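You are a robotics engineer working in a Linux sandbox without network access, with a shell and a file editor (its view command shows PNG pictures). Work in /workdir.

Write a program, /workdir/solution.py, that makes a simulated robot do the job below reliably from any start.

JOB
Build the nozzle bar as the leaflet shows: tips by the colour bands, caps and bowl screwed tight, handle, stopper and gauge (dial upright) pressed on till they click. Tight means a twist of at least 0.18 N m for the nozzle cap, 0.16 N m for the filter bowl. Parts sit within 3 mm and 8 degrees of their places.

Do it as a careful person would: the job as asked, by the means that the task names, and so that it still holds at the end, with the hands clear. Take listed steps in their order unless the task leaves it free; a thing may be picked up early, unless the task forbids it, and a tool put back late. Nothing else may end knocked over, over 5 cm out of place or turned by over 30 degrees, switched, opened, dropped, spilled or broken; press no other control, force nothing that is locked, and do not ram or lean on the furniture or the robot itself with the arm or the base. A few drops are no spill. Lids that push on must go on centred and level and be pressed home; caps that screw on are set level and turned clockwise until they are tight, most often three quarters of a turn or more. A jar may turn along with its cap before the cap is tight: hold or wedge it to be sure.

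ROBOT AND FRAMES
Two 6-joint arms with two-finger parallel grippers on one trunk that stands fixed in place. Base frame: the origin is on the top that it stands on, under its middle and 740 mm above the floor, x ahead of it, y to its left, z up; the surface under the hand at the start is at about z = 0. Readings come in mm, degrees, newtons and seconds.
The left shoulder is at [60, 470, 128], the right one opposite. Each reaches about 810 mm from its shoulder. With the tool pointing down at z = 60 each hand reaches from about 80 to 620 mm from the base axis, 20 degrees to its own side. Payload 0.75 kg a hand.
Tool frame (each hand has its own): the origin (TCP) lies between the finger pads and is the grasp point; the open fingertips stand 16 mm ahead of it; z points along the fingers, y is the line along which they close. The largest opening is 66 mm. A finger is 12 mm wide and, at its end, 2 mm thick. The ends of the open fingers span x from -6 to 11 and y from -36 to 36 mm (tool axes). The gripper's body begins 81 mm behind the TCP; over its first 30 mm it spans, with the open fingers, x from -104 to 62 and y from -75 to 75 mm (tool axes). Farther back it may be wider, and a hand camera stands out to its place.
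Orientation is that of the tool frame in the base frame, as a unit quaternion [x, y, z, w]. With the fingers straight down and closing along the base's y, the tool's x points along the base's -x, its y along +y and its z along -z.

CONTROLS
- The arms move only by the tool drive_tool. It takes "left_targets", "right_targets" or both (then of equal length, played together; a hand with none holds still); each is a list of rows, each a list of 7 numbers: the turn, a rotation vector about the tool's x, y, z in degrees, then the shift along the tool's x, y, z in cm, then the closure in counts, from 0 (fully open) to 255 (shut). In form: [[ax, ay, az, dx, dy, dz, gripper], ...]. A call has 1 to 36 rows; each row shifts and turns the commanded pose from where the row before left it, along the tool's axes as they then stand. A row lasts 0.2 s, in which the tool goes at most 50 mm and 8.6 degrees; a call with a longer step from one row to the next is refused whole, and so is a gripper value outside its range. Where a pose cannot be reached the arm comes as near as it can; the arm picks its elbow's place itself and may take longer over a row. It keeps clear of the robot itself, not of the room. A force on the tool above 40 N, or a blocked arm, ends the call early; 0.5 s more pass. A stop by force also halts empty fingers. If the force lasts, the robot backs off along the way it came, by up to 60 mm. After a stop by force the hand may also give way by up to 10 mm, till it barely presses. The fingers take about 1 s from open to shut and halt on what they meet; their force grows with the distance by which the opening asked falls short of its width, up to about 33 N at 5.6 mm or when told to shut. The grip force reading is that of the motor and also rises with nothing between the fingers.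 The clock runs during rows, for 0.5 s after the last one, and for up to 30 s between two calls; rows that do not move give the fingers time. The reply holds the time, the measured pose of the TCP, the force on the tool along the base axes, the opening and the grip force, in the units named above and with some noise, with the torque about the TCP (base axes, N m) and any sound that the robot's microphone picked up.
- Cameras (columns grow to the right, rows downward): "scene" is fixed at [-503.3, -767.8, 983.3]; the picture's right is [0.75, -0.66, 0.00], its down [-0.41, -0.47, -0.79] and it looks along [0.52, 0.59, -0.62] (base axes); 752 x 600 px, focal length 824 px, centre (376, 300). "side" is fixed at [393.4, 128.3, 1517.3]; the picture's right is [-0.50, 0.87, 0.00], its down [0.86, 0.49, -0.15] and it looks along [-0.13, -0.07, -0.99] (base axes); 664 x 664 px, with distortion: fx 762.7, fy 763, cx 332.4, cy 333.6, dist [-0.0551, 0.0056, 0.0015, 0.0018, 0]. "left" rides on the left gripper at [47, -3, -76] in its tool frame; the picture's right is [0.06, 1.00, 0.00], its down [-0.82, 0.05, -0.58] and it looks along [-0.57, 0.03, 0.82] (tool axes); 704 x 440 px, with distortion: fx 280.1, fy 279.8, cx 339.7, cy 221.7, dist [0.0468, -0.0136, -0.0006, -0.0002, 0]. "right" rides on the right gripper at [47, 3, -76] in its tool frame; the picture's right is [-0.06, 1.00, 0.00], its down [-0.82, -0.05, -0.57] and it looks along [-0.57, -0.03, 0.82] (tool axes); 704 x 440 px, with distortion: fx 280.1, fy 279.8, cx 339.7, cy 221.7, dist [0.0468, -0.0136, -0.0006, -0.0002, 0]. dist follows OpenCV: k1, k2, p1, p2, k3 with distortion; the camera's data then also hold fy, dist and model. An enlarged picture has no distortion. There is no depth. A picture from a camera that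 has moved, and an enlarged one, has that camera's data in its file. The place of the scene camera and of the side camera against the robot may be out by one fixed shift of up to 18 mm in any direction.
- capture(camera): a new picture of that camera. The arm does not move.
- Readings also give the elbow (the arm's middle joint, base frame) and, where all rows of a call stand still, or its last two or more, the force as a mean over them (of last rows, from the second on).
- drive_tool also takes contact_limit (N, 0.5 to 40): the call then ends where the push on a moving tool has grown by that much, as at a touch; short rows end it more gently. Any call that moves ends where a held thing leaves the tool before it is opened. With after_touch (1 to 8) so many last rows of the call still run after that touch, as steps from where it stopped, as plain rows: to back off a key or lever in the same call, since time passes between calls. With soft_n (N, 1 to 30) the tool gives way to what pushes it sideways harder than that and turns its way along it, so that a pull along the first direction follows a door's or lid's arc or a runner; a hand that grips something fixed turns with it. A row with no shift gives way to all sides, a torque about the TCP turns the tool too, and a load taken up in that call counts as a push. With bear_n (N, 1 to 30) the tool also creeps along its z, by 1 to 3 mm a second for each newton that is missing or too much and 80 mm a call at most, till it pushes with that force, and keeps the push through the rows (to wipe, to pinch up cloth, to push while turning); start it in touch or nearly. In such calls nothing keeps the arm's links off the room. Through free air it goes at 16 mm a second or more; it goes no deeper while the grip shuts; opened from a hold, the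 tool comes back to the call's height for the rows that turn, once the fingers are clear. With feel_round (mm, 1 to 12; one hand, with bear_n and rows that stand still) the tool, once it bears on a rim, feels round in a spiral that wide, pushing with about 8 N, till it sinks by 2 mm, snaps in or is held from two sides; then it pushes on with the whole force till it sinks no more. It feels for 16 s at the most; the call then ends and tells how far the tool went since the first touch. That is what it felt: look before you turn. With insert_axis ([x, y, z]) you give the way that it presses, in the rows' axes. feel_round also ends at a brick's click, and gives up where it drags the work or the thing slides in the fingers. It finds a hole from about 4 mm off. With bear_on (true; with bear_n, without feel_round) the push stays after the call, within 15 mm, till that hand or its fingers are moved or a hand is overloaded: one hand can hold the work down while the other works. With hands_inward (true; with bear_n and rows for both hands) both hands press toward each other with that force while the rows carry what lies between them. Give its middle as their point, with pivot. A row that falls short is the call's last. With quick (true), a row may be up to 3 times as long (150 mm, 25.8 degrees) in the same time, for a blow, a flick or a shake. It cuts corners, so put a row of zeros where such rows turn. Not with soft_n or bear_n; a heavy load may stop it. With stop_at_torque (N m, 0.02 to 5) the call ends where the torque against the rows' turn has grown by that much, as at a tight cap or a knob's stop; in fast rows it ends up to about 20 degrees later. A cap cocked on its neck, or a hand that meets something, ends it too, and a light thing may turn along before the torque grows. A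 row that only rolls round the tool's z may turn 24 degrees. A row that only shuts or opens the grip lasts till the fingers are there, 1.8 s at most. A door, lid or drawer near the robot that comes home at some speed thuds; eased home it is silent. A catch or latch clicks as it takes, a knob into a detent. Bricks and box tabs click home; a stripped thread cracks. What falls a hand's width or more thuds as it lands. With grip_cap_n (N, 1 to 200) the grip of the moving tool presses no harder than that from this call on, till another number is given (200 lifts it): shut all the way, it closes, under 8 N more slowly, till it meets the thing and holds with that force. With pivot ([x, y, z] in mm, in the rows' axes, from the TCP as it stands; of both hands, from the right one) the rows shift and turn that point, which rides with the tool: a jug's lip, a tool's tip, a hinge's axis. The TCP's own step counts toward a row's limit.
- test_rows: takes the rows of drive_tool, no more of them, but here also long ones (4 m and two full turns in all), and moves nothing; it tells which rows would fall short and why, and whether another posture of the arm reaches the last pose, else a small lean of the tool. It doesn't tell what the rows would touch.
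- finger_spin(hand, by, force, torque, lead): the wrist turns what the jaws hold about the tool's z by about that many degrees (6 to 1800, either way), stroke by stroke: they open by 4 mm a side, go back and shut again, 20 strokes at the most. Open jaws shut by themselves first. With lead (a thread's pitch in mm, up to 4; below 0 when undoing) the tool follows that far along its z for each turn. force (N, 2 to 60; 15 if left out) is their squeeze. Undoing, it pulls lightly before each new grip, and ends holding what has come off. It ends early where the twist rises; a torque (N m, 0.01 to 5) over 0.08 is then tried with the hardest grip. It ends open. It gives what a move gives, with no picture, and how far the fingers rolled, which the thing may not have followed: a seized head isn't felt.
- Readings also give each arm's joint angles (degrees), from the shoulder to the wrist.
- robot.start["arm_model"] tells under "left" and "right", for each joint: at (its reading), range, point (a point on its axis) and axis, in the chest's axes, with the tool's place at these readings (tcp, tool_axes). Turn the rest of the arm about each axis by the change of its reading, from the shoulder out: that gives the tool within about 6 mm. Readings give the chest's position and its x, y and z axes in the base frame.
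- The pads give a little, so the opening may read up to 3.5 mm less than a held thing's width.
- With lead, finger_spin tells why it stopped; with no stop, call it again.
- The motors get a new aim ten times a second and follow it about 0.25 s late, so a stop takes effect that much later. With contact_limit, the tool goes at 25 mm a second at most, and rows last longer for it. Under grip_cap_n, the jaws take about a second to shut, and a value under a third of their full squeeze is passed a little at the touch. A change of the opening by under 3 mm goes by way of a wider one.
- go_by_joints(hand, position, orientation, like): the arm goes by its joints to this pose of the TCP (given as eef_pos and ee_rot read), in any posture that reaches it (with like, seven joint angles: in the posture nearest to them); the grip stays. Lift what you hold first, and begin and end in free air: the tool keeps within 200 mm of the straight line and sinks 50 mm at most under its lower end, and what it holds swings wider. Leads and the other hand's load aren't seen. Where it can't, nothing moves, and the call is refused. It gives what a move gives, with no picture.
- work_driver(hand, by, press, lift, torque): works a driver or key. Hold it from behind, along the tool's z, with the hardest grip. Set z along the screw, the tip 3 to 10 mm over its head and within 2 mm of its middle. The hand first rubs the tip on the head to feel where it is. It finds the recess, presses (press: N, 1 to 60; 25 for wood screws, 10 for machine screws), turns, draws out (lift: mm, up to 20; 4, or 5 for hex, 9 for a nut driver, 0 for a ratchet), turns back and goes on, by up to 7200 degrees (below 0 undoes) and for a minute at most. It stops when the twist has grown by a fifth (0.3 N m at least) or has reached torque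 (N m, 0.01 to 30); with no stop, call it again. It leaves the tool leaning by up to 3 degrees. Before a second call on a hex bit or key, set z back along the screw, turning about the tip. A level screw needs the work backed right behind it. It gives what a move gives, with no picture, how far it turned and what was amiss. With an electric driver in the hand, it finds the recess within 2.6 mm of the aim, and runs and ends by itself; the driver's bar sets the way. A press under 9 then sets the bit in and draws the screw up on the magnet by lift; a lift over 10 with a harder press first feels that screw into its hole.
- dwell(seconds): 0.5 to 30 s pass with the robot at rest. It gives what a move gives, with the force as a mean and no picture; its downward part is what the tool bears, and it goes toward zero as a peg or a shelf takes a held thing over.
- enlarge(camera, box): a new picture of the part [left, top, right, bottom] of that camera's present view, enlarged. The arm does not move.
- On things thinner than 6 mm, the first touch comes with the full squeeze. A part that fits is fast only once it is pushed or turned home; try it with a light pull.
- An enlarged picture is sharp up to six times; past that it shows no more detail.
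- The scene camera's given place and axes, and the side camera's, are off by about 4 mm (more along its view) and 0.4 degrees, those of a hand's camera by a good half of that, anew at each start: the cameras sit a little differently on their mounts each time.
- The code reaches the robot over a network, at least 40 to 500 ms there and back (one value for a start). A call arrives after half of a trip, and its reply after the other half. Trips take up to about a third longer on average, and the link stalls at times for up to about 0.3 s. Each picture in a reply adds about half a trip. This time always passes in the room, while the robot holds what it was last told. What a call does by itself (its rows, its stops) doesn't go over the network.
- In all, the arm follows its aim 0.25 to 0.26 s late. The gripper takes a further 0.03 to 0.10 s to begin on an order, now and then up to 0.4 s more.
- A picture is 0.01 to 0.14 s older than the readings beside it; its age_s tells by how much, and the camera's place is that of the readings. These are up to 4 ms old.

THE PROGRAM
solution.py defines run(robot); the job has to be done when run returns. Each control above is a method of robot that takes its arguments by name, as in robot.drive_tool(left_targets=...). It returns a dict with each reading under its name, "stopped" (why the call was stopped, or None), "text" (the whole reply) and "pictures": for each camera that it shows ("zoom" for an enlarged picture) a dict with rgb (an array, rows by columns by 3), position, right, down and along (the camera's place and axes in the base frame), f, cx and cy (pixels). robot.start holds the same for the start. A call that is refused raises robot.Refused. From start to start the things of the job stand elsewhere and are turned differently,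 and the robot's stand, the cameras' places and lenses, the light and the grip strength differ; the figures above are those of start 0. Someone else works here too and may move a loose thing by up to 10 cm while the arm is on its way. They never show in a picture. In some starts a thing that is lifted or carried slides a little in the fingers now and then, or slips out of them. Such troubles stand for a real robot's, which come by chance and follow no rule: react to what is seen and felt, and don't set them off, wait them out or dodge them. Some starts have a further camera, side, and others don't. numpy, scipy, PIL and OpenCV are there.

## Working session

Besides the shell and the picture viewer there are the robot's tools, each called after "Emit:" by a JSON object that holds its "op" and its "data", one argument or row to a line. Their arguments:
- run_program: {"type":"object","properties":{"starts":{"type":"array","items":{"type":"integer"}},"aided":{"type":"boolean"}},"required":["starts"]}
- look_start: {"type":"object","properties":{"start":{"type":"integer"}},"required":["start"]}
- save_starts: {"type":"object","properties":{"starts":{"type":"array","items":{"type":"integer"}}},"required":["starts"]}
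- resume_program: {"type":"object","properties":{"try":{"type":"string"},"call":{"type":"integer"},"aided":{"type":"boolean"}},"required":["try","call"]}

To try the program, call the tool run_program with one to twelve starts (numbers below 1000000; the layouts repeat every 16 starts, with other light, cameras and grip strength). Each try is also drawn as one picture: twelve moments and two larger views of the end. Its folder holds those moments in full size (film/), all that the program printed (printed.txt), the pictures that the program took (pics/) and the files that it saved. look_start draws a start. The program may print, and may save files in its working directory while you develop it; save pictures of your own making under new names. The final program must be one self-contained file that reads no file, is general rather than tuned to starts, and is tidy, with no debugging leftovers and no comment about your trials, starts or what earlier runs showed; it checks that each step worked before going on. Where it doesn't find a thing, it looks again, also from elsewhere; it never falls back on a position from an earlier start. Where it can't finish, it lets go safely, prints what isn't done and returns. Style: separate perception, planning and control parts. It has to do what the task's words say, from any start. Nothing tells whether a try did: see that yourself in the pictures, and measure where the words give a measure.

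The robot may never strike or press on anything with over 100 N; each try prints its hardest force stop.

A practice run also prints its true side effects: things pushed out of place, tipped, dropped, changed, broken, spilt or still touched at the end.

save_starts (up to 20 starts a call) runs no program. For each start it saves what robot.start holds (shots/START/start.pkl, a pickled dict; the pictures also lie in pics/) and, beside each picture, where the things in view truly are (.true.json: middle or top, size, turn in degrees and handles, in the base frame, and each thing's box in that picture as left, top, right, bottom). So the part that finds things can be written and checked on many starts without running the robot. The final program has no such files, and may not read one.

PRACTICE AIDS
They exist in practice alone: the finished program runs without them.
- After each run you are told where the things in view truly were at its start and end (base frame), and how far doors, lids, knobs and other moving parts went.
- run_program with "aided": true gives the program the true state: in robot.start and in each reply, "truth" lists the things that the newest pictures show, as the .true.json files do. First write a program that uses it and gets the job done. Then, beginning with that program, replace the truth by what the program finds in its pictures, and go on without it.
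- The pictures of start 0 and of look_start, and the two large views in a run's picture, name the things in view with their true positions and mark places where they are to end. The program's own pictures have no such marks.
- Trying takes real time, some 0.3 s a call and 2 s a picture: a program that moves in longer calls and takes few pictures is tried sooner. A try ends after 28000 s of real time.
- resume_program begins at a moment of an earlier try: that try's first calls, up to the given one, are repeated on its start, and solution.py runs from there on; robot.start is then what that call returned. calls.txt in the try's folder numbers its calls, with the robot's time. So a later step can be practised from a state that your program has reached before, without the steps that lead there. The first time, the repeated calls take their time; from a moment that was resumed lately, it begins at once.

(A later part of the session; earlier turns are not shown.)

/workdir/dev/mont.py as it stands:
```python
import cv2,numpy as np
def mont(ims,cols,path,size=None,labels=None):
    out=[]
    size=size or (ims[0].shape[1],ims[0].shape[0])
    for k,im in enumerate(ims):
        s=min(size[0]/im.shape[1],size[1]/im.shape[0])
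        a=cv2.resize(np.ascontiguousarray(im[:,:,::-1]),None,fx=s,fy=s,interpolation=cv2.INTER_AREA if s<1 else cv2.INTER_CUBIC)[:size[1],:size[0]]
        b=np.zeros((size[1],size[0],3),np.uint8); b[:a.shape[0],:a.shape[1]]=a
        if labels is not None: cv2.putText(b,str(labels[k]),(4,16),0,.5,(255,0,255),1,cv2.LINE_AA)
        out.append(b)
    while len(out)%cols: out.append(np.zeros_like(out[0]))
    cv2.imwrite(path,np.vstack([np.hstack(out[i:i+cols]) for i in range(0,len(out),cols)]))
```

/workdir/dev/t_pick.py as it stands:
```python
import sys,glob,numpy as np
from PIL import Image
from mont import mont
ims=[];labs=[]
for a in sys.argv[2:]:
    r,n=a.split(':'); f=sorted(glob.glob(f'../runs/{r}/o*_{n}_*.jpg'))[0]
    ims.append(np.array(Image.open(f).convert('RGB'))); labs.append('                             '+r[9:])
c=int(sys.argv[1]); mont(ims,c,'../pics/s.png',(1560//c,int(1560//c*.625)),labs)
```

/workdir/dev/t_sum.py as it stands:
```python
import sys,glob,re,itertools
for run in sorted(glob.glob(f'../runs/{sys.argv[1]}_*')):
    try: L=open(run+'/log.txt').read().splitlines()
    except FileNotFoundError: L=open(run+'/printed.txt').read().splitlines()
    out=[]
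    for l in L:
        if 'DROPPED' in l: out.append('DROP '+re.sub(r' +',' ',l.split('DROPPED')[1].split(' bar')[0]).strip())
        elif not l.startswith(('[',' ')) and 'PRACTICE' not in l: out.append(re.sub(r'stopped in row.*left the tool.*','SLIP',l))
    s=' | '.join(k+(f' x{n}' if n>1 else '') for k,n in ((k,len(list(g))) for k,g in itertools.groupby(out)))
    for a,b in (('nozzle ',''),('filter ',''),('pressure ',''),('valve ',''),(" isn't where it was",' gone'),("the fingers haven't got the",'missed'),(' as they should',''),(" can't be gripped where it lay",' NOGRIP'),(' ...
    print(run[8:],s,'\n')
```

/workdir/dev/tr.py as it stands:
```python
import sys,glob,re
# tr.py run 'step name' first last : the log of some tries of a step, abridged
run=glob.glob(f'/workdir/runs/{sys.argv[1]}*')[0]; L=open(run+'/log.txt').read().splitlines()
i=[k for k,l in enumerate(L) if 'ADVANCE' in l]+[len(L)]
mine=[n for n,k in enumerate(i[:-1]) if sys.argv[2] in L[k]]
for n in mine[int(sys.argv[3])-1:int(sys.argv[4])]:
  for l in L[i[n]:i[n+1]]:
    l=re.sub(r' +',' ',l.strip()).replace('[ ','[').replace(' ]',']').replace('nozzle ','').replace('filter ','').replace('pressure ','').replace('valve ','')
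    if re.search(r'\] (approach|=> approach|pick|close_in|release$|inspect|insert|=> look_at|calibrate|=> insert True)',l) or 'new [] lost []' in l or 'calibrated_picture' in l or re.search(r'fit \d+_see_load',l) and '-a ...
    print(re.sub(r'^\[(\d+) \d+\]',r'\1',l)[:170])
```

Emit:
{"op": "run_program", "data": {
  "starts": [200,202,203,204,205,206,209,210,211,214]
}}

```text
start 200: the program ran to its end; ended at 4579 s after 2160 calls; force stops 0; side effects: fog cap on the floor; picture: runs/035_start200/film.png
truly, at the start (base frame, mm): strainer middle [120.0, 56.0, 16.0], turned -167.0 degrees; strainer middle [409.0, -101.0, 16.0], turned -76.0 degrees; strainer middle [214.0, 5.0, 16.0], turned -14.0 degrees; strainer middle [206.0, -388.0, 16.0], turned 107.0 degrees; blue nozzle tip middle [172.0, 201.0, 13.0], turned -22.0 degrees; blue nozzle tip middle [169.0, -145.0, 13.0], turned 101.0 degrees; yellow nozzle tip middle [293.0, 158.0, 13.0], turned -11.0 degrees; yellow nozzle tip middle [311.0, -91.0, 13.0], turned -59.0 degrees; filter screen middle [448.0, 292.0, 29.0], turned -90.0 degrees; nozzle cap middle [336.0, 294.0, 12.0], turned 9.0 degrees; nozzle cap middle [231.0, 395.0, 12.0], turned -179.0 degrees; nozzle cap middle [477.0, -344.0, 12.0], turned 6.0 degrees; nozzle cap middle [326.0, -282.0, 12.0], turned 116.0 degrees; filter bowl middle [615.0, 320.0, 30.0], turned -54.0 degrees; valve handle middle [389.0, -403.0, 8.0], turned -106.0 degrees; pressure gauge middle [443.0, 59.0, 20.0], turned 45.0 degrees
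truly, at the end (base frame, mm): strainer middle [371.0, 99.0, 70.0], turned 152.0 degrees; strainer middle [370.0, -110.0, 70.0], turned 154.0 degrees; strainer middle [371.0, 29.0, 70.0], turned 74.0 degrees; strainer middle [370.0, -40.0, 70.0], turned 82.0 degrees; blue nozzle tip middle [370.0, 99.0, 92.0], turned 4.0 degrees; blue nozzle tip middle [370.0, -110.0, 93.0], turned 79.0 degrees; yellow nozzle tip middle [370.0, 29.0, 92.0], turned -16.0 degrees; yellow nozzle tip middle [370.0, -40.0, 92.0], turned -106.0 degrees; filter screen middle [370.0, 239.0, 85.0], turned -72.0 degrees; nozzle cap middle [370.0, 100.0, 80.0], turned -56.0 degrees; nozzle cap middle [374.0, -1574.0, -724.0], turned -64.0 degrees; nozzle cap middle [370.0, 30.0, 80.0], turned -89.0 degrees; nozzle cap middle [370.0, -40.0, 80.0], turned 43.0 degrees; filter bowl middle [370.0, 240.0, 88.0], turned -76.0 degrees; valve handle middle [370.0, 165.0, 72.0], turned -90.0 degrees; pressure gauge middle [370.0, -180.0, 74.0], turned -90.0 degrees
12:02:35 real 6972 cpu 3235 {'drive_tool': '1426 2594s sim 4579', 'enlarge': '215 210s sim 0', 'capture': '515 489s sim 0', 'test_rows': '4 2s sim 0'} : PRACTICE DROP | strainer 2: PRACTICE DROP | strainer 3: PRACTICE DROP | blue tip 1: PRACTICE DROP | nozzle cap 2: PRACTICE DROP | nozzle cap 2: the nozzle cap isn't where it was | nozzle cap 3: PRACTICE DROP | nozzle cap 4: the nozzle cap isn't where it was | nozzle cap 4: the nozzle cap isn't where it was | nozzle cap 4: the nozzle cap isn't where it was | nozzle cap 4: no nozzle cap is to be found | nozzle cap 4: the nozzle cap isn't where it was | nozzle cap 4: the nozzle cap isn't where it was | nozzle cap 4: the nozzle cap isn't where it was | nozzle cap 4: no nozzle cap is to be found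 | stopper: PRACTICE DROP | pressure gauge: the pressure gauge isn't where it was | nozzle cap 4: the nozzle cap isn't where it was | nozzle cap 4: the nozzle cap isn't where it was | nozzle cap 4: the nozzle cap isn't where it was | nozzle cap 4: no nozzle cap is to be found | Not done: nozzle cap 4

start 202: the program ran to its end; ended at 2170 s after 1129 calls; force stops 0; side effects: none; picture: runs/035_start202/film.png
truly, at the start (base frame, mm): strainer middle [379.0, 235.0, 16.0], turned 56.0 degrees; strainer middle [349.0, 297.0, 16.0], turned 100.0 degrees; strainer middle [194.0, -27.0, 16.0], turned 84.0 degrees; strainer middle [205.0, 107.0, 16.0], turned -120.0 degrees; blue nozzle tip middle [238.0, 241.0, 13.0], turned -111.0 degrees; blue nozzle tip middle [363.0, -60.0, 13.0], turned -56.0 degrees; yellow nozzle tip middle [361.0, 194.0, 13.0], turned 81.0 degrees; yellow nozzle tip middle [327.0, -9.0, 13.0], turned 109.0 degrees; filter screen middle [445.0, 400.0, 29.0], turned -146.0 degrees; nozzle cap middle [273.0, 399.0, 12.0], turned 6.0 degrees; nozzle cap middle [387.0, 465.0, 12.0], turned 57.0 degrees; nozzle cap middle [210.0, -219.0, 12.0], turned -21.0 degrees; nozzle cap middle [340.0, -321.0, 12.0], turned 165.0 degrees; filter bowl middle [453.0, 548.0, 30.0], turned -122.0 degrees; valve handle middle [382.0, -393.0, 8.0], turned -150.0 degrees; pressure gauge middle [460.0, 100.0, 20.0], turned 35.0 degrees
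truly, at the end (base frame, mm): strainer middle [419.0, 130.0, 70.0], turned 66.0 degrees; strainer middle [420.0, 200.0, 70.0], turned 105.0 degrees; strainer middle [420.0, -10.0, 70.0], turned 10.0 degrees; strainer middle [420.0, 60.0, 70.0], turned -104.0 degrees; blue nozzle tip middle [420.0, 199.0, 92.0], turned -82.0 degrees; blue nozzle tip middle [419.0, -10.0, 92.0], turned -95.0 degrees; yellow nozzle tip middle [419.0, 130.0, 92.0], turned 94.0 degrees; yellow nozzle tip middle [419.0, 60.0, 92.0], turned 123.0 degrees; filter screen middle [420.0, 339.0, 85.0], turned -156.0 degrees; nozzle cap middle [420.0, 130.0, 80.0], turned -92.0 degrees; nozzle cap middle [420.0, 200.0, 80.0], turned 20.0 degrees; nozzle cap middle [420.0, 60.0, 80.0], turned -97.0 degrees; nozzle cap middle [420.0, -10.0, 80.0], turned 97.0 degrees; filter bowl middle [420.0, 340.0, 88.0], turned 148.0 degrees; valve handle middle [420.0, 265.0, 72.0], turned -90.0 degrees; pressure gauge middle [420.0, -80.0, 74.0], turned -90.0 degrees
12:00:18 real 2228 cpu 231 {'drive_tool': '853 1501s sim 2170', 'enlarge': '198 240s sim 0', 'capture': '78 108s sim 0'} strainer 2: the strainer isn't where it was | strainer 4: PRACTICE DROP | strainer 4: the strainer isn't where it was | strainer 4: the fingers haven't got the strainer as they should | strainer 4: the strainer isn't where it was | yellow tip 3: PRACTICE DROP | blue tip 4: PRACTICE DROP | nozzle cap 4: PRACTICE DROP | nozzle cap 4: the hand is blocked | The nozzle bar is built.

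start 203: the program ran to its end; ended at 6899 s after 2574 calls; force stops 0; side effects: fog cap on the floor; picture: runs/035_start203/film.png
truly, at the start (base frame, mm): strainer middle [165.0, 277.0, 16.0], turned -146.0 degrees; strainer middle [462.0, -157.0, 16.0], turned -76.0 degrees; strainer middle [155.0, -246.0, 16.0], turned -144.0 degrees; strainer middle [110.0, -113.0, 16.0], turned 20.0 degrees; blue nozzle tip middle [348.0, 132.0, 13.0], turned -72.0 degrees; blue nozzle tip middle [236.0, -186.0, 13.0], turned -67.0 degrees; yellow nozzle tip middle [248.0, 87.0, 8.0], turned -143.0 degrees; yellow nozzle tip middle [347.0, -120.0, 13.0], turned -137.0 degrees; filter screen middle [454.0, -49.0, 29.0], turned -5.0 degrees; nozzle cap middle [280.0, 258.0, 12.0], turned 147.0 degrees; nozzle cap middle [188.0, 341.0, 12.0], turned -142.0 degrees; nozzle cap middle [426.0, -358.0, 12.0], turned -178.0 degrees; nozzle cap middle [396.0, -477.0, 12.0], turned 13.0 degrees; filter bowl middle [404.0, 341.0, 30.0], turned -95.0 degrees; valve handle middle [617.0, -357.0, 8.0], turned 75.0 degrees; pressure gauge middle [229.0, -29.0, 20.0], turned 178.0 degrees
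truly, at the end (base frame, mm): strainer middle [419.0, 50.0, 70.0], turned 68.0 degrees; strainer middle [420.0, -159.0, 70.0], turned -72.0 degrees; strainer middle [420.0, -91.0, 70.0], turned 152.0 degrees; strainer middle [420.0, -19.0, 70.0], turned -19.0 degrees; blue nozzle tip middle [419.0, 50.0, 92.0], turned -48.0 degrees; blue nozzle tip middle [421.0, -159.0, 93.0], turned -84.0 degrees; yellow nozzle tip middle [420.0, -20.0, 92.0], turned -47.0 degrees; yellow nozzle tip middle [420.0, -90.0, 92.0], turned -133.0 degrees; filter screen middle [421.0, 189.0, 85.0], turned 82.0 degrees; nozzle cap middle [-1757.0, 2138.0, -724.0], turned -75.0 degrees; nozzle cap middle [420.0, 50.0, 80.0], turned -120.0 degrees; nozzle cap middle [420.0, -90.0, 80.0], turned 102.0 degrees; nozzle cap middle [420.0, -20.0, 80.0], turned -12.0 degrees; filter bowl middle [420.0, 190.0, 88.0], turned -112.0 degrees; valve handle middle [420.0, 115.0, 72.0], turned 89.0 degrees; pressure gauge middle [420.0, -230.0, 74.0], turned -91.0 degrees
12:01:49 real 6047 cpu 1213 {'drive_tool': '1711 3493s sim 6899', 'enlarge': '226 243s sim 0', 'capture': '632 606s sim 0', 'test_rows': '5 27s sim 0'} the nozzle cap isn't where it was | nozzle cap 2: the nozzle cap isn't where it was | nozzle cap 2: PRACTICE DROP | nozzle cap 2: the socket can't be made out | nozzle cap 3: PRACTICE DROP | nozzle cap 4: the nozzle cap isn't where it was | nozzle cap 4: the nozzle cap isn't where it was | nozzle cap 4: the nozzle cap isn't where it was | nozzle cap 4: the nozzle cap isn't where it was | nozzle cap 4: the nozzle cap isn't where it was | nozzle cap 4: no nozzle cap is to be found | nozzle cap 4: no nozzle cap is to be found | valve handle: PRACTICE DROP | valve handle: no valve handle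 is to be found | valve handle: no valve handle is to be found | stopper: PRACTICE DROP | stopper: the stopper can't be gripped where it lay | nozzle cap 4: the nozzle cap isn't where it was | nozzle cap 4: the nozzle cap isn't where it was | nozzle cap 4: no nozzle cap is to be found | Not done: nozzle cap 4

start 204: the program ran to its end; ended at 1990 s after 1178 calls; force stops 0; side effects: none; picture: runs/035_start204/film.png
truly, at the start (base frame, mm): strainer middle [364.0, 60.0, 16.0], turned 21.0 degrees; strainer middle [374.0, -38.0, 16.0], turned -48.0 degrees; strainer middle [451.0, 170.0, 16.0], turned -117.0 degrees; strainer middle [353.0, 134.0, 16.0], turned 176.0 degrees; blue nozzle tip middle [249.0, 204.0, 13.0], turned 138.0 degrees; blue nozzle tip middle [202.0, -137.0, 13.0], turned -86.0 degrees; yellow nozzle tip middle [295.0, 155.0, 25.0], turned -90.0 degrees; yellow nozzle tip middle [212.0, -55.0, 13.0], turned 89.0 degrees; filter screen middle [359.0, 282.0, 29.0], turned 125.0 degrees; nozzle cap middle [177.0, 217.0, 12.0], turned -169.0 degrees; nozzle cap middle [254.0, 365.0, 12.0], turned -95.0 degrees; nozzle cap middle [246.0, -265.0, 12.0], turned 62.0 degrees; nozzle cap middle [82.0, -214.0, 12.0], turned 35.0 degrees; filter bowl middle [469.0, 318.0, 30.0], turned 65.0 degrees; valve handle middle [460.0, -295.0, 8.0], turned 21.0 degrees; pressure gauge middle [215.0, 34.0, 20.0], turned -28.0 degrees
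truly, at the end (base frame, mm): strainer middle [420.0, 80.0, 70.0], turned -72.0 degrees; strainer middle [419.0, -61.0, 70.0], turned -58.0 degrees; strainer middle [420.0, 10.0, 70.0], turned -121.0 degrees; strainer middle [420.0, 149.0, 70.0], turned -113.0 degrees; blue nozzle tip middle [420.0, 149.0, 92.0], turned -134.0 degrees; blue nozzle tip middle [420.0, -60.0, 92.0], turned -160.0 degrees; yellow nozzle tip middle [420.0, 79.0, 92.0], turned 130.0 degrees; yellow nozzle tip middle [420.0, 10.0, 92.0], turned 107.0 degrees; filter screen middle [420.0, 289.0, 85.0], turned 50.0 degrees; nozzle cap middle [420.0, 80.0, 80.0], turned 174.0 degrees; nozzle cap middle [420.0, 150.0, 80.0], turned -81.0 degrees; nozzle cap middle [420.0, -60.0, 80.0], turned 3.0 degrees; nozzle cap middle [420.0, 10.0, 80.0], turned -176.0 degrees; filter bowl middle [420.0, 290.0, 88.0], turned 39.0 degrees; valve handle middle [420.0, 215.0, 72.0], turned 89.0 degrees; pressure gauge middle [420.0, -130.0, 74.0], turned -90.0 degrees
12:00:36 real 2344 cpu 384 {'drive_tool': '881 1431s sim 1990', 'enlarge': '214 203s sim 0', 'capture': '82 95s sim 0', 'test_rows': '1 1s sim 0'} strainer 1: PRACTICE DROP | strainer 2: PRACTICE DROP | yellow tip 2: PRACTICE DROP | blue tip 4: the blue tip isn't where it was | nozzle cap 2: PRACTICE DROP | filter screen: PRACTICE DROP | filter bowl: PRACTICE DROP | The nozzle bar is built.

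start 205: the program ran to its end; ended at 2275 s after 1240 calls; force stops 0; side effects: none; picture: runs/035_start205/film.png
truly, at the start (base frame, mm): strainer middle [267.0, 152.0, 16.0], turned 179.0 degrees; strainer middle [214.0, 405.0, 16.0], turned 87.0 degrees; strainer middle [141.0, -360.0, 16.0], turned 146.0 degrees; strainer middle [294.0, 89.0, 16.0], turned 146.0 degrees; blue nozzle tip middle [231.0, 226.0, 13.0], turned 165.0 degrees; blue nozzle tip middle [133.0, -137.0, 13.0], turned -107.0 degrees; yellow nozzle tip middle [138.0, 162.0, 8.0], turned -41.0 degrees; yellow nozzle tip middle [245.0, -33.0, 13.0], turned -55.0 degrees; filter screen middle [379.0, 421.0, 29.0], turned 25.0 degrees; nozzle cap middle [186.0, 335.0, 12.0], turned -122.0 degrees; nozzle cap middle [383.0, 303.0, 12.0], turned -93.0 degrees; nozzle cap middle [187.0, -256.0, 12.0], turned 88.0 degrees; nozzle cap middle [55.0, -262.0, 12.0], turned -87.0 degrees; filter bowl middle [507.0, 320.0, 30.0], turned -101.0 degrees; valve handle middle [299.0, -376.0, 8.0], turned 15.0 degrees; pressure gauge middle [125.0, 75.0, 20.0], turned -156.0 degrees
truly, at the end (base frame, mm): strainer middle [320.0, -60.0, 70.0], turned 122.0 degrees; strainer middle [320.0, 150.0, 70.0], turned 128.0 degrees; strainer middle [320.0, 10.0, 70.0], turned -91.0 degrees; strainer middle [320.0, 79.0, 70.0], turned 152.0 degrees; blue nozzle tip middle [320.0, 150.0, 92.0], turned 172.0 degrees; blue nozzle tip middle [320.0, -60.0, 92.0], turned -171.0 degrees; yellow nozzle tip middle [320.0, 80.0, 92.0], turned -84.0 degrees; yellow nozzle tip middle [319.0, 10.0, 92.0], turned 102.0 degrees; filter screen middle [321.0, 290.0, 85.0], turned 30.0 degrees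; nozzle cap middle [320.0, 150.0, 80.0], turned -66.0 degrees; nozzle cap middle [320.0, -60.0, 80.0], turned -3.0 degrees; nozzle cap middle [320.0, 10.0, 80.0], turned 134.0 degrees; nozzle cap middle [320.0, 80.0, 80.0], turned -129.0 degrees; filter bowl middle [320.0, 290.0, 88.0], turned 133.0 degrees; valve handle middle [320.0, 215.0, 72.0], turned 90.0 degrees; pressure gauge middle [320.0, -130.0, 74.0], turned -90.0 degrees
12:02:21 real 2264 cpu 231 {'drive_tool': '918 1491s sim 2275', 'enlarge': '212 228s sim 0', 'capture': '100 121s sim 0', 'test_rows': '10 7s sim 0'} strainer 1: PRACTICE DROP | strainer 2: PRACTICE DROP | strainer 4: PRACTICE DROP | nozzle cap 1: the nozzle cap isn't where it was | nozzle cap 3: the nozzle cap isn't where it was | nozzle cap 4: PRACTICE DROP | filter bowl: the filter bowl isn't tight and home yet | The nozzle bar is built.

start 206: the program ran to its end; ended at 5061 s after 2253 calls; force stops 0; side effects: none; picture: runs/035_start206/film.png
truly, at the start (base frame, mm): strainer middle [236.0, 384.0, 16.0], turned 110.0 degrees; strainer middle [322.0, 266.0, 16.0], turned -68.0 degrees; strainer middle [135.0, -372.0, 16.0], turned -59.0 degrees; strainer middle [338.0, -137.0, 16.0], turned -45.0 degrees; blue nozzle tip middle [50.0, 149.0, 13.0], turned 178.0 degrees; blue nozzle tip middle [68.0, -156.0, 13.0], turned 88.0 degrees; yellow nozzle tip middle [107.0, 116.0, 13.0], turned 51.0 degrees; yellow nozzle tip middle [70.0, -94.0, 13.0], turned -128.0 degrees; filter screen middle [6.0, 192.0, 29.0], turned 139.0 degrees; nozzle cap middle [158.0, 289.0, 12.0], turned 53.0 degrees; nozzle cap middle [92.0, 333.0, 12.0], turned -76.0 degrees; nozzle cap middle [-14.0, -263.0, 12.0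], turned 168.0 degrees; nozzle cap middle [138.0, -309.0, 12.0], turned -27.0 degrees; filter bowl middle [374.0, 398.0, 30.0], turned 87.0 degrees; valve handle middle [209.0, -309.0, 8.0], turned 126.0 degrees; pressure gauge middle [218.0, -73.0, 15.0], turned 77.0 degrees
truly, at the end (base frame, mm): strainer middle [270.0, -111.0, 70.0], turned -150.0 degrees; strainer middle [270.0, 100.0, 70.0], turned -115.0 degrees; strainer middle [271.0, -39.0, 70.0], turned -110.0 degrees; strainer middle [270.0, 30.0, 70.0], turned 106.0 degrees; blue nozzle tip middle [335.0, -8.0, 13.0], turned -17.0 degrees; blue nozzle tip middle [269.0, 100.0, 92.0], turned -170.0 degrees; yellow nozzle tip middle [270.0, 30.0, 92.0], turned 56.0 degrees; yellow nozzle tip middle [270.0, -39.0, 92.0], turned 143.0 degrees; filter screen middle [270.0, 239.0, 85.0], turned -128.0 degrees; nozzle cap middle [270.0, 100.0, 80.0], turned 85.0 degrees; nozzle cap middle [270.0, 30.0, 80.0], turned -21.0 degrees; nozzle cap middle [270.0, -40.0, 80.0], turned 151.0 degrees; nozzle cap middle [395.0, -289.0, 12.0], turned -103.0 degrees; filter bowl middle [270.0, 240.0, 88.0], turned 36.0 degrees; valve handle middle [270.0, 165.0, 72.0], turned -93.0 degrees; pressure gauge middle [270.0, -180.0, 74.0], turned -91.0 degrees
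12:01:25 real 4900 cpu 965 {'drive_tool': '1558 2794s sim 5061', 'enlarge': '242 230s sim 0', 'capture': '446 417s sim 0', 'test_rows': '7 4s sim 0'} zle cap 4: the blue tip under it has come off | blue tip 4: the strainer under it has come off | strainer 4: the strainer isn't where it was | strainer 4: the strainer isn't where it was | strainer 4: the strainer isn't where it was | strainer 4: the strainer isn't where it was | strainer 4: the strainer isn't where it was | strainer 4: the strainer isn't where it was | strainer 4: the strainer isn't where it was | strainer 4: no strainer is to be found | strainer 4: the strainer isn't where it was | strainer 4: the strainer isn't where it was | filter screen: PRACTICE DROP | strainer 4: the strainer isn't where it was | strainer 4: the strainer isn't where it was | strainer 4: the strainer isn't where it was | strainer 4: the strainer isn't where it was | strainer 4: the strainer isn't where it was | strainer 4: no strainer is to be found | Not done: strainer 4, blue tip 4, nozzle cap 4

start 209: the program ran to its end; ended at 3080 s after 1740 calls; force stops 0; side effects: none; picture: runs/035_start209/film.png
truly, at the start (base frame, mm): strainer middle [129.0, 112.0, 16.0], turned 7.0 degrees; strainer middle [209.0, 145.0, 16.0], turned 136.0 degrees; strainer middle [369.0, 68.0, 16.0], turned 86.0 degrees; strainer middle [135.0, -316.0, 16.0], turned -153.0 degrees; blue nozzle tip middle [220.0, 249.0, 13.0], turned -84.0 degrees; blue nozzle tip middle [256.0, -114.0, 13.0], turned 144.0 degrees; yellow nozzle tip middle [341.0, 220.0, 13.0], turned -10.0 degrees; yellow nozzle tip middle [346.0, -39.0, 13.0], turned 173.0 degrees; filter screen middle [432.0, 523.0, 29.0], turned 138.0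 degrees; nozzle cap middle [452.0, 350.0, 12.0], turned -76.0 degrees; nozzle cap middle [447.0, 444.0, 12.0], turned -46.0 degrees; nozzle cap middle [207.0, -201.0, 12.0], turned 132.0 degrees; nozzle cap middle [190.0, -316.0, 12.0], turned -12.0 degrees; filter bowl middle [601.0, 341.0, 30.0], turned -142.0 degrees; valve handle middle [342.0, -284.0, 8.0], turned -170.0 degrees; pressure gauge middle [203.0, 70.0, 20.0], turned 105.0 degrees
truly, at the end (base frame, mm): strainer middle [420.0, 10.0, 70.0], turned -31.0 degrees; strainer middle [420.0, 150.0, 70.0], turned -179.0 degrees; strainer middle [420.0, 79.0, 70.0], turned 90.0 degrees; strainer middle [420.0, -60.0, 70.0], turned -15.0 degrees; blue nozzle tip middle [420.0, 150.0, 92.0], turned -27.0 degrees; blue nozzle tip middle [419.0, -60.0, 92.0], turned 143.0 degrees; yellow nozzle tip middle [420.0, 10.0, 92.0], turned 0.0 degrees; yellow nozzle tip middle [420.0, 80.0, 92.0], turned 145.0 degrees; filter screen middle [421.0, 289.0, 85.0], turned -152.0 degrees; nozzle cap middle [420.0, 150.0, 80.0], turned -118.0 degrees; nozzle cap middle [420.0, 80.0, 80.0], turned -46.0 degrees; nozzle cap middle [420.0, 10.0, 80.0], turned -46.0 degrees; nozzle cap middle [420.0, -60.0, 80.0], turned -71.0 degrees; filter bowl middle [420.0, 290.0, 88.0], turned -140.0 degrees; valve handle middle [420.0, 215.0, 72.0], turned -90.0 degrees; pressure gauge middle [420.0, -130.0, 74.0], turned -90.0 degrees
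12:01:50 real 3633 cpu 802 {'drive_tool': '1293 1985s sim 3080', 'enlarge': '303 267s sim 0', 'capture': '143 145s sim 0', 'test_rows': '1 0s sim 0'} strainer 1: PRACTICE DROP | yellow tip 3: the yellow tip has slipped from the fingers | yellow tip 3: PRACTICE DROP | yellow tip 3: the yellow tip can't be gripped where it lay | yellow tip 3: the yellow tip can't be gripped where it lay | nozzle cap 1: PRACTICE DROP | nozzle cap 1: the nozzle cap has slipped from the fingers | nozzle cap 2: the yellow tip under it has come off | nozzle cap 3: the yellow tip under it has come off | filter screen: PRACTICE DROP | filter screen: the filter screen doesn't go in | pressure gauge: PRACTICE DROP | The nozzle bar is built.

start 210: the program ran to its end; ended at 1936 s after 993 calls; force stops 0; side effects: none; picture: runs/035_start210/film.png
truly, at the start (base frame, mm): strainer middle [127.0, 296.0, 16.0], turned -30.0 degrees; strainer middle [513.0, 374.0, 16.0], turned 2.0 degrees; strainer middle [214.0, 88.0, 16.0], turned 142.0 degrees; strainer middle [357.0, -131.0, 16.0], turned -150.0 degrees; blue nozzle tip middle [357.0, 135.0, 13.0], turned 48.0 degrees; blue nozzle tip middle [208.0, -208.0, 13.0], turned -91.0 degrees; yellow nozzle tip middle [251.0, 44.0, 13.0], turned -132.0 degrees; yellow nozzle tip middle [217.0, -142.0, 13.0], turned -96.0 degrees; filter screen middle [350.0, -1.0, 29.0], turned -43.0 degrees; nozzle cap middle [189.0, 255.0, 12.0], turned -101.0 degrees; nozzle cap middle [328.0, 399.0, 12.0], turned 133.0 degrees; nozzle cap middle [217.0, -258.0, 12.0], turned 2.0 degrees; nozzle cap middle [140.0, -325.0, 12.0], turned -43.0 degrees; filter bowl middle [374.0, 294.0, 30.0], turned 72.0 degrees; valve handle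 middle [504.0, -331.0, 8.0], turned -148.0 degrees; pressure gauge middle [295.0, -45.0, 26.0], turned -90.0 degrees
truly, at the end (base frame, mm): strainer middle [420.0, 49.0, 70.0], turned -13.0 degrees; strainer middle [420.0, -21.0, 70.0], turned 143.0 degrees; strainer middle [421.0, -90.0, 70.0], turned 67.0 degrees; strainer middle [420.0, -160.0, 70.0], turned -164.0 degrees; blue nozzle tip middle [420.0, 49.0, 92.0], turned 73.0 degrees; blue nozzle tip middle [420.0, -160.0, 92.0], turned -110.0 degrees; yellow nozzle tip middle [420.0, -21.0, 92.0], turned 55.0 degrees; yellow nozzle tip middle [420.0, -90.0, 92.0], turned -160.0 degrees; filter screen middle [419.0, 190.0, 85.0], turned -10.0 degrees; nozzle cap middle [420.0, -20.0, 80.0], turned 78.0 degrees; nozzle cap middle [420.0, 50.0, 80.0], turned 96.0 degrees; nozzle cap middle [420.0, -90.0, 80.0], turned 9.0 degrees; nozzle cap middle [420.0, -160.0, 80.0], turned 177.0 degrees; filter bowl middle [420.0, 190.0, 88.0], turned 55.0 degrees; valve handle middle [420.0, 115.0, 72.0], turned 89.0 degrees; pressure gauge middle [420.0, -230.0, 74.0], turned -90.0 degrees
12:00:35 real 1970 cpu 122 {'drive_tool': '780 1469s sim 1936', 'enlarge': '167 225s sim 0', 'capture': '44 69s sim 0', 'test_rows': '2 2s sim 0'} strainer 1: PRACTICE DROP | valve handle: PRACTICE DROP | The nozzle bar is built.

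start 211: the program ran to its end; ended at 7396 s after 3627 calls; force stops 0; side effects: none; picture: runs/035_start211/film.png
truly, at the start (base frame, mm): strainer middle [307.0, 353.0, 16.0], turned 177.0 degrees; strainer middle [382.0, 153.0, 16.0], turned 116.0 degrees; strainer middle [583.0, -207.0, 16.0], turned -3.0 degrees; strainer middle [464.0, -53.0, 16.0], turned 4.0 degrees; blue nozzle tip middle [235.0, 193.0, 13.0], turned -173.0 degrees; blue nozzle tip middle [239.0, -68.0, 13.0], turned 138.0 degrees; yellow nozzle tip middle [333.0, 161.0, 13.0], turned 21.0 degrees; yellow nozzle tip middle [365.0, -27.0, 13.0], turned -55.0 degrees; filter screen middle [492.0, 213.0, 29.0], turned 2.0 degrees; nozzle cap middle [114.0, 349.0, 12.0], turned -75.0 degrees; nozzle cap middle [346.0, 494.0, 12.0], turned 66.0 degrees; nozzle cap middle [306.0, -271.0, 12.0], turned -6.0 degrees; nozzle cap middle [301.0, -331.0, 12.0], turned 6.0 degrees; filter bowl middle [540.0, 459.0, 30.0], turned -105.0 degrees; valve handle middle [537.0, -298.0, 8.0], turned -68.0 degrees; pressure gauge middle [380.0, 27.0, 20.0], turned -1.0 degrees
truly, at the end (base frame, mm): strainer middle [408.0, 175.0, 58.0], turned -145.0 degrees; strainer middle [420.0, 150.0, 70.0], turned 116.0 degrees; strainer middle [420.0, 10.0, 70.0], turned 30.0 degrees; strainer middle [420.0, 80.0, 70.0], turned -60.0 degrees; blue nozzle tip middle [420.0, 150.0, 92.0], turned -114.0 degrees; blue nozzle tip middle [239.0, -68.0, 13.0], turned 138.0 degrees; yellow nozzle tip middle [420.0, 80.0, 92.0], turned -32.0 degrees; yellow nozzle tip middle [419.0, 10.0, 92.0], turned -8.0 degrees; filter screen middle [420.0, 289.0, 85.0], turned 43.0 degrees; nozzle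 cap middle [114.0, 349.0, 12.0], turned -75.0 degrees; nozzle cap middle [420.0, 10.0, 80.0], turned -173.0 degrees; nozzle cap middle [420.0, 150.0, 80.0], turned 27.0 degrees; nozzle cap middle [420.0, 80.0, 80.0], turned 136.0 degrees; filter bowl middle [420.0, 290.0, 88.0], turned -99.0 degrees; valve handle middle [420.0, 215.0, 72.0], turned -90.0 degrees; pressure gauge middle [420.0, -130.0, 74.0], turned -89.0 degrees
12:00:36 real 7529 cpu 1778 {'drive_tool': '2489 4174s sim 7396', 'enlarge': '472 382s sim 0', 'capture': '666 653s sim 0'} e yellow tip can't be gripped where it lay | yellow tip 2: the yellow tip can't be gripped where it lay | yellow tip 2: the yellow tip can't be gripped where it lay | yellow tip 2: the yellow tip can't be gripped where it lay | yellow tip 2: the yellow tip can't be gripped where it lay | yellow tip 2: the yellow tip can't be gripped where it lay | yellow tip 2: the yellow tip can't be gripped where it lay | yellow tip 2: the yellow tip can't be gripped where it lay | yellow tip 2: the yellow tip can't be gripped where it lay | nozzle cap 1: PRACTICE DROP | filter screen: PRACTICE DROP | filter screen: the fingers haven't got the filter screen as they should | filter bowl: the filter bowl isn't where it was | filter bowl: the filter bowl isn't where it was | filter bowl: no filter bowl is to be found | strainer 4: no strainer is to be found | Not done: strainer 4, blue tip 4, nozzle cap 4

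start 214: the program ran to its end; ended at 2554 s after 1567 calls; force stops 0; side effects: none; picture: runs/035_start214/film.png
truly, at the start (base frame, mm): strainer middle [324.0, 277.0, 16.0], turned 109.0 degrees; strainer middle [560.0, 167.0, 16.0], turned 87.0 degrees; strainer middle [357.0, -162.0, 16.0], turned 179.0 degrees; strainer middle [232.0, -243.0, 16.0], turned 95.0 degrees; blue nozzle tip middle [196.0, 182.0, 13.0], turned 125.0 degrees; blue nozzle tip middle [222.0, -158.0, 13.0], turned 49.0 degrees; yellow nozzle tip middle [295.0, 105.0, 25.0], turned -90.0 degrees; yellow nozzle tip middle [238.0, -95.0, 13.0], turned -11.0 degrees; filter screen middle [422.0, 385.0, 29.0], turned 97.0 degrees; nozzle cap middle [498.0, 157.0, 12.0], turned 166.0 degrees; nozzle cap middle [494.0, 271.0, 12.0], turned 69.0 degrees; nozzle cap middle [264.0, -331.0, 12.0], turned -101.0 degrees; nozzle cap middle [173.0, -337.0, 12.0], turned 140.0 degrees; filter bowl middle [497.0, 352.0, 30.0], turned -100.0 degrees; valve handle middle [347.0, -408.0, 8.0], turned -116.0 degrees; pressure gauge middle [210.0, 60.0, 20.0], turned 10.0 degrees
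truly, at the end (base frame, mm): strainer middle [420.0, 30.0, 70.0], turned -29.0 degrees; strainer middle [420.0, 99.0, 70.0], turned 42.0 degrees; strainer middle [421.0, -110.0, 70.0], turned 179.0 degrees; strainer middle [420.0, -40.0, 70.0], turned 38.0 degrees; blue nozzle tip middle [420.0, 99.0, 92.0], turned 132.0 degrees; blue nozzle tip middle [420.0, -110.0, 92.0], turned 121.0 degrees; yellow nozzle tip middle [420.0, 30.0, 92.0], turned 26.0 degrees; yellow nozzle tip middle [420.0, -40.0, 92.0], turned -71.0 degrees; filter screen middle [419.0, 240.0, 85.0], turned 93.0 degrees; nozzle cap middle [420.0, 30.0, 80.0], turned 5.0 degrees; nozzle cap middle [420.0, 100.0, 80.0], turned 38.0 degrees; nozzle cap middle [420.0, -110.0, 80.0], turned -164.0 degrees; nozzle cap middle [420.0, -40.0, 80.0], turned -10.0 degrees; filter bowl middle [420.0, 240.0, 88.0], turned -11.0 degrees; valve handle middle [420.0, 165.0, 72.0], turned -91.0 degrees; pressure gauge middle [420.0, -180.0, 74.0], turned -90.0 degrees
12:01:49 real 2728 cpu 307 {'drive_tool': '1165 1781s sim 2554', 'enlarge': '270 269s sim 0', 'capture': '126 149s sim 0', 'test_rows': '6 7s sim 0'} strainer 1: PRACTICE DROP | strainer 2: PRACTICE DROP | blue tip 1: PRACTICE DROP | yellow tip 2: PRACTICE DROP | blue tip 4: PRACTICE DROP | nozzle cap 2: PRACTICE DROP | nozzle cap 2: the nozzle cap isn't where it was | nozzle cap 2: the nozzle cap doesn't go in | filter bowl: PRACTICE DROP | filter bowl: the fingers haven't got the filter bowl as they should | filter bowl: the fingers haven't got the filter bowl as they should | stopper: the fingers haven't got the stopper as they should | The nozzle bar is built.
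```

```bash
cd /workdir/dev; python3 t_sum.py 035 | cut -c1-1100
```

```text
035_start200 DROP strainer 1 at [196.3 49. 123.1] | DROP strainer 2 at [248.5 4.5 118.9] | DROP strainer 3 at [371.5 -40.8 134.5] | DROP blue tip 1 at [334.8 105. 132.1] | DROP cap 2 at [381.5 151. 165.7] | cap 2: cap gone | DROP cap 3 at [ 323.6 -195.3 144.4] | cap 4: cap gone x3 | cap 4: no cap is to be found | cap 4: cap gone x3 | cap 4: no cap is to be found | DROP stopper at [ 305.2 -226.3 123.1] | gauge: gauge gone | cap 4: cap gone x3 | cap 4: no cap is to be found | Not done: cap 4 

035_start202 strainer 2: strainer gone | DROP strainer 4 at [381.1 11.1 134.8] | strainer 4: strainer gone | strainer 4: missed strainer | strainer 4: strainer gone | DROP yellow tip 3 at [360.6 104.3 145.8] | DROP blue tip 4 at [ 274.2 -173. 131.2] | DROP cap 4 at [ 386.4 -235.3 125.4] | cap 4: hand is blocked | The bar is built. 

035_start203 DROP yellow tip 2 at [165.8 113. 128.3] | yellow tip 2: yellow tip gone | DROP cap 1 at [374.1 147.3 141.7] | cap 2: cap gone x2 | DROP cap 2 at [212.3 139.7 96.3] | cap 2: socket can't be made out | DROP cap 3 at [ 393.3 -177.1 148.1] | cap 4: cap gone x5 | cap 4: no cap is to be found x2 | DROP handle at [194.7 38.3 91.7] | handle: no handle is to be found x2 | DROP stopper at [ 342.9 -114.1 146.1] | stopper: stopper NOGRIP | cap 4: cap gone x2 | cap 4: no cap is to be found | Not done: cap 4 

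035_start204 DROP strainer 1 at [412.8 134.1 134.3] | DROP strainer 2 at [312.5 151.4 142.7] | DROP yellow tip 2 at [336.7 130.1 142.2] | blue tip 4: blue tip gone | DROP cap 2 at [260. 124.4 131.6] | DROP screen at [394. 281.3 139.7] | DROP bowl at [462.6 304.2 181.5] | The bar is built. 

035_start205 DROP strainer 1 at [268.6 325.4 140.8] | DROP strainer 2 at [317.3 70.3 136.3] | DROP strainer 4 at [211. -47.3 151.5] | cap 1: cap gone | cap 3: cap gone | DROP cap 4 at [359.1 -14.2 132.3] | bowl: bowl isn't tight and home yet | The bar is built. 

035_start206 DROP strainer 1 at [284.1 208.4 146.2] | strainer 2: SLIP | strainer 3: missed strainer | DROP blue tip 1 at [126.5 120. 117.6] | DROP blue tip 4 at [ 399.8 -283.7 97.6] | DROP cap 4 at [ 209.5 -176.8 142.9] | cap 4: blue tip under it has come off | blue tip 4: strainer under it has come off | strainer 4: strainer gone x7 | strainer 4: no strainer is to be found | strainer 4: strainer gone x2 | DROP screen at [140.9 195.6 133.5] | strainer 4: strainer gone x5 | strainer 4: no strainer is to be found | Not done: strainer 4, blue tip 4, cap 4 

035_start209 DROP strainer 1 at [259.6 128.7 122.8] | yellow tip 3: yellow tip has slipped from fingers | DROP yellow tip 3 at [ 155. -111.3 85.3] | yellow tip 3: yellow tip NOGRIP x2 | DROP cap 1 at [401.1 150.1 141.9] | cap 1: cap has slipped from fingers | cap 2: yellow tip under it has come off | cap 3: yellow tip under it has come off | DROP screen at [427.9 468.2 132.1] | screen: screen doesn't go in | DROP gauge at [ 205.6 -183.5 122.7] | The bar is built. 

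035_start210 DROP strainer 1 at [480. 183.8 127.2] | DROP handle at [131.8 106.9 121.7] | The bar is built. 

035_start211 DROP strainer 1 at [428.6 172.1 134.2] | strainer 4: strainer gone x4 | strainer 4: no strainer is to be found | strainer 4: strainer gone x2 | strainer 4: no strainer is to be found | DROP yellow tip 2 at [404.8 124.9 141.2] | yellow tip 2: yellow tip NOGRIP x13 | DROP cap 1 at [451.3 308.3 136.6] | DROP screen at [467.9 281.8 140.5] | screen: missed screen | bowl: bowl gone x2 | bowl: no bowl is to be found | strainer 4: no strainer is to be found | Not done: strainer 4, blue tip 4, cap 4 

035_start214 DROP strainer 1 at [411.2 162.2 136.3] | DROP strainer 2 at [ 297.3 -156.8 148.6] | DROP blue tip 1 at [402.5 109.5 130.8] | DROP yellow tip 2 at [429. 40.6 130.5] | DROP blue tip 4 at [433.4 -99.3 133.2] | DROP cap 2 at [496.2 142.3 200.4] | cap 2: cap gone | cap 2: cap doesn't go in | DROP bowl at [417.4 279.9 183.9] | bowl: missed bowl x2 | stopper: missed stopper | The bar is built. 
```

```bash
cd /workdir/dev; for r in 206 209; do grep -B4 'under it has come off' ../runs/035_start$r/log.txt | sed 's/  */ /g' | cut -c1-140; done; grep -B12 "isn't tight" ../runs/035_start205/log.txt | sed 's/  */ /g' | cut -c1-200
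```

```text
[900 1582] inspect right nozzle cap 4 nozzle cap@[ 265.7 -100.1 74.7] t1.5 y-179.8
[901 1582] fit 527_inspect score 0.44 n 343 chg [-0.3 0.1 0.3 0.1 0.1 0. ]
[901 1582] fit 528_inspect score 0.54 n 280 chg [ 0.2 -0. -0.4 -0.1 -0.3 0. ]
[901 1582] fit 529_inspect score 0.54 n 284 chg [ 1. -0.1 -0.6 -0.6 0.1 0.1]
nozzle cap 4: the blue tip under it has come off
--
[995 1791] inspect right blue tip 4 blue tip@[ 265.7 -101.4 79.2] t1.4 y10.0
[996 1791] fit 575_inspect score 0.47 n 731 chg [-0. 0.3 -0. 0.1 -0. 0.1]
[996 1791] fit 576_inspect score 0.41 n 172 chg [-0.6 -0.6 -3.3 0.5 -0.1 -0.1]
[996 1791] fit 577_inspect score 0.40 n 172 chg [-0.1 1. -1.7 1.8 -1.7 -0. ]
blue tip 4: the strainer under it has come off
[654 1301] inspect right nozzle cap 2 nozzle cap@[401.3 78.7 74.7] t0.5 y56.7
[655 1301] fit 383_inspect score 0.38 n 580 chg [ 1.8 -0.6 0.4 -0. -0.1 -0.2]
[655 1301] fit 384_inspect score 0.52 n 221 chg [-0.4 0. -0. -0.1 0.1 -0. ]
[655 1301] fit 385_inspect score 0.52 n 223 chg [ 0. 0. -0.2 0. -0.1 -0. ]
nozzle cap 2: the yellow tip under it has come off
--
[868 1667] inspect right nozzle cap 3 nozzle cap@[400.5 9.9 73.6] t0.3 y-21.1
[869 1667] fit 502_inspect score 0.46 n 413 chg [ 0.2 -0.3 -0. -0.1 -0.2 -0. ]
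[869 1667] fit 503_inspect score 0.57 n 281 chg [ 0.1 0.2 -0.6 0.2 -0.1 0. ]
[869 1667] fit 504_inspect score 0.56 n 278 chg [-0.3 0.1 -0.3 0.4 -0.1 0. ]
nozzle cap 3: the yellow tip under it has come off
[1008 1844] turn 150 wound 894 twist 0.12 F [-4.6 1. 0.2] [315.4 279.7 96.4] open 47.9 
[1009 1846] settle miss [ 1.2 -0.3 2.9] F [-1.9 1.7 -1.1] 
[1010 1851] turn 150 wound 1044 twist 0.07 F [-3.2 1. 4. ] [315.7 279.1 95.8] open 47.9 
[1011 1854] settle miss [0.6 0.3 3. ] F [ 0.4 -0.4 0. ] 
[1012 1856] SAID drive_tool: stopped in row 4 (left hand): the torque grew by the amount asked; the commanded pose is now the measured one
[1012 1856] turn 150 wound 1059 twist -0.26 F [-0.5 1. 4. ] [316.1 280.7 95.5] open 47.9 stopped in row 4 (left hand): the torque
[1013 1858] settle miss [ 2. -0.6 3. ] F [-1.1 1.3 0. ] 
[1018 1864] tighten True drag 0.08 [0.29, 0.34, 0.36, 0.33, 0.4] wound 1070 twist 0.40 F [-2.2 1.3 0.5] [316.1 280.7 95.4] open 49.0 
[1020 1868] inspect left filter bowl filter bowl@[318.2 277.9 58. ] t0.0 y-10.0
[1021 1868] fit 601_inspect score 0.32 n 150 chg [ 0.4 0.2 0.2 0.1 -0.1 0.2]
[1021 1868] fit 602_inspect score 0.20 n 312 chg [ 0.2 -0.6 -0.1 -0.9 -0.1 0. ]
[1021 1868] fit 603_inspect score 0.11 n 245 chg [-0.7 3.3 -2.6 3. 1.2 -1. ]
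filter bowl: the filter bowl isn't tight and home yet
```

```bash
cd /workdir/dev; python3 t_pick.py 3 035_start206:528 035_start206:576 035_start209:384 035_start209:503 035_start205:602 035_start205:601; python3 tr.py 035_start205 'bowl' 1 4 | grep -vE 'FOLLOW|settle' | cut -c1-150 | tail -62 | grep -E 'ADVANCE|turn|tighten|inspect|undo|bowl:' | cut -c1-110
```

```text
986 fit 596_inspect score 0.41 n 474 chg [-0.1 0.1 0.8 -0.2 0.3 0.1]
986 fit 597_inspect score 0.22 n 276 chg [0.3 0.8 -0.8 0.9 -0.7 0.]
986 fit 598_inspect score 0.29 n 274 chg [0.8 -1.6 -4.6 -1.9 -1.7 0.]
986 ==== ADVANCE bowl try 2
997 turn 150 wound 149 twist 0.08 F [-4.4 4.5 5.9] [315.1 280.7 101.7] open 47.9
1000 turn 150 wound 298 twist 0.07 F [-4.3 0.6 -0.4] [315.7 278.5 100.3] open 47.9
1002 turn 150 wound 447 twist 0.07 F [-4.4 1.2 2.] [315.4 279.8 99.] open 47.9
1004 turn 150 wound 596 twist 0.11 F [-4.3 2.5 -0.3] [315.3 279.5 97.9] open 47.9
1006 turn 150 wound 745 twist 0.05 F [-5.2 0.5 0.2] [315.8 279. 97.2] open 47.9
1008 turn 150 wound 894 twist 0.12 F [-4.6 1. 0.2] [315.4 279.7 96.4] open 47.9
1010 turn 150 wound 1044 twist 0.07 F [-3.2 1. 4.] [315.7 279.1 95.8] open 47.9
1012 turn 150 wound 1059 twist -0.26 F [-0.5 1. 4.] [316.1 280.7 95.5] open 47.9 stopped in row 4 (left hand):
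1018 tighten True drag 0.08 [0.29, 0.34, 0.36, 0.33, 0.4] wound 1070 twist 0.40 F [-2.2 1.3 0.5] [316.1 280.7 
1021 fit 601_inspect score 0.32 n 150 chg [0.4 0.2 0.2 0.1 -0.1 0.2]
1021 fit 602_inspect score 0.20 n 312 chg [0.2 -0.6 -0.1 -0.9 -0.1 0.]
1021 fit 603_inspect score 0.11 n 245 chg [-0.7 3.3 -2.6 3. 1.2 -1.]
bowl: the bowl isn't tight and home yet
1021 ==== ADVANCE bowl try 3
1030 undo
1032 turn -150 wound 921 twist -0.08 F [1.3 -0.8 3.] [315.2 280.1 109.2] open 48.1
1034 turn -150 wound 771 twist -0.05 F [4.5 -1.7 0.1] [315.9 279.1 108.9] open 48.1
1036 turn -150 wound 623 twist -0.08 F [4.7 -1.5 0.5] [315.8 278.8 109.2] open 48.1
1038 turn -150 wound 473 twist -0.06 F [5.5 -2.7 0.4] [315.9 278.6 109.8] open 48.1
1040 turn -150 wound 324 twist -0.10 F [4.7 -2. 0.2] [315.8 278.8 110.] open 48.3
1042 turn -150 wound 175 twist -0.09 F [3.4 0.5 -0.1] [315.7 279.3 110.8] open 48.4
1045 turn -150 wound 26 twist -0.08 F [-0.5 -0.5 -0.7] [315. 280.8 117.] open 48.8
1047 turn -150 wound -124 twist -0.06 F [-0.5 1. 0.] [314.3 280.8 118.2] open 48.8
1049 turn -150 wound -273 twist -0.03 F [0.9 -0.1 -0.4] [314.6 280.8 118.6] open 48.8
1051 turn 150 wound 149 twist 0.07 F [2.3 -0.3 -0.2] [315.4 280.1 118.8] open 49.0
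1054 turn 150 wound 299 twist 0.10 F [-2.1 3.3 6.6] [314.3 281.2 113.6] open 48.6
1056 turn 150 wound 448 twist 0.06 F [-2.7 3.4 5.4] [314.6 280.9 112.7] open 48.4
1058 turn 150 wound 598 twist 0.06 F [-2.7 4. 1.6] [313.9 281.2 111.6] open 48.3
1060 turn 150 wound 747 twist 0.11 F [-0.6 2.5 2.9] [315. 280.5 110.8] open 48.4
1062 turn 150 wound 896 twist 0.05 F [-3. 4.4 2.] [313.9 281.3 110.] open 48.1
1064 turn 150 wound 1045 twist 0.06 F [-3.5 3.5 1.6] [314. 281.3 109.1] open 48.0
1066 turn 150 wound 1087 twist -0.24 F [0.5 0. 1.3] [314.9 278.5 109.] open 47.9 stopped in row 4 (left hand):
1074 tighten True drag 0.06 [0.27, 0.3, 0.32, 0.32, 0.33, 0.32, 0.49] wound 1104 twist 0.49 F [1.5 -0.8 -0.8] 
1077 fit 606_inspect score 0.38 n 184 chg [2.3 -0.3 1.9 -0.1 0.1 0.6]
1077 fit 607_inspect score 0.20 n 292 chg [0.3 -0.4 1. -0.3 -0.1 0.]
1077 fit 608_inspect score 0.34 n 226 chg [-4.2 2.3 -1.6 2.7 4.6 0.]
```

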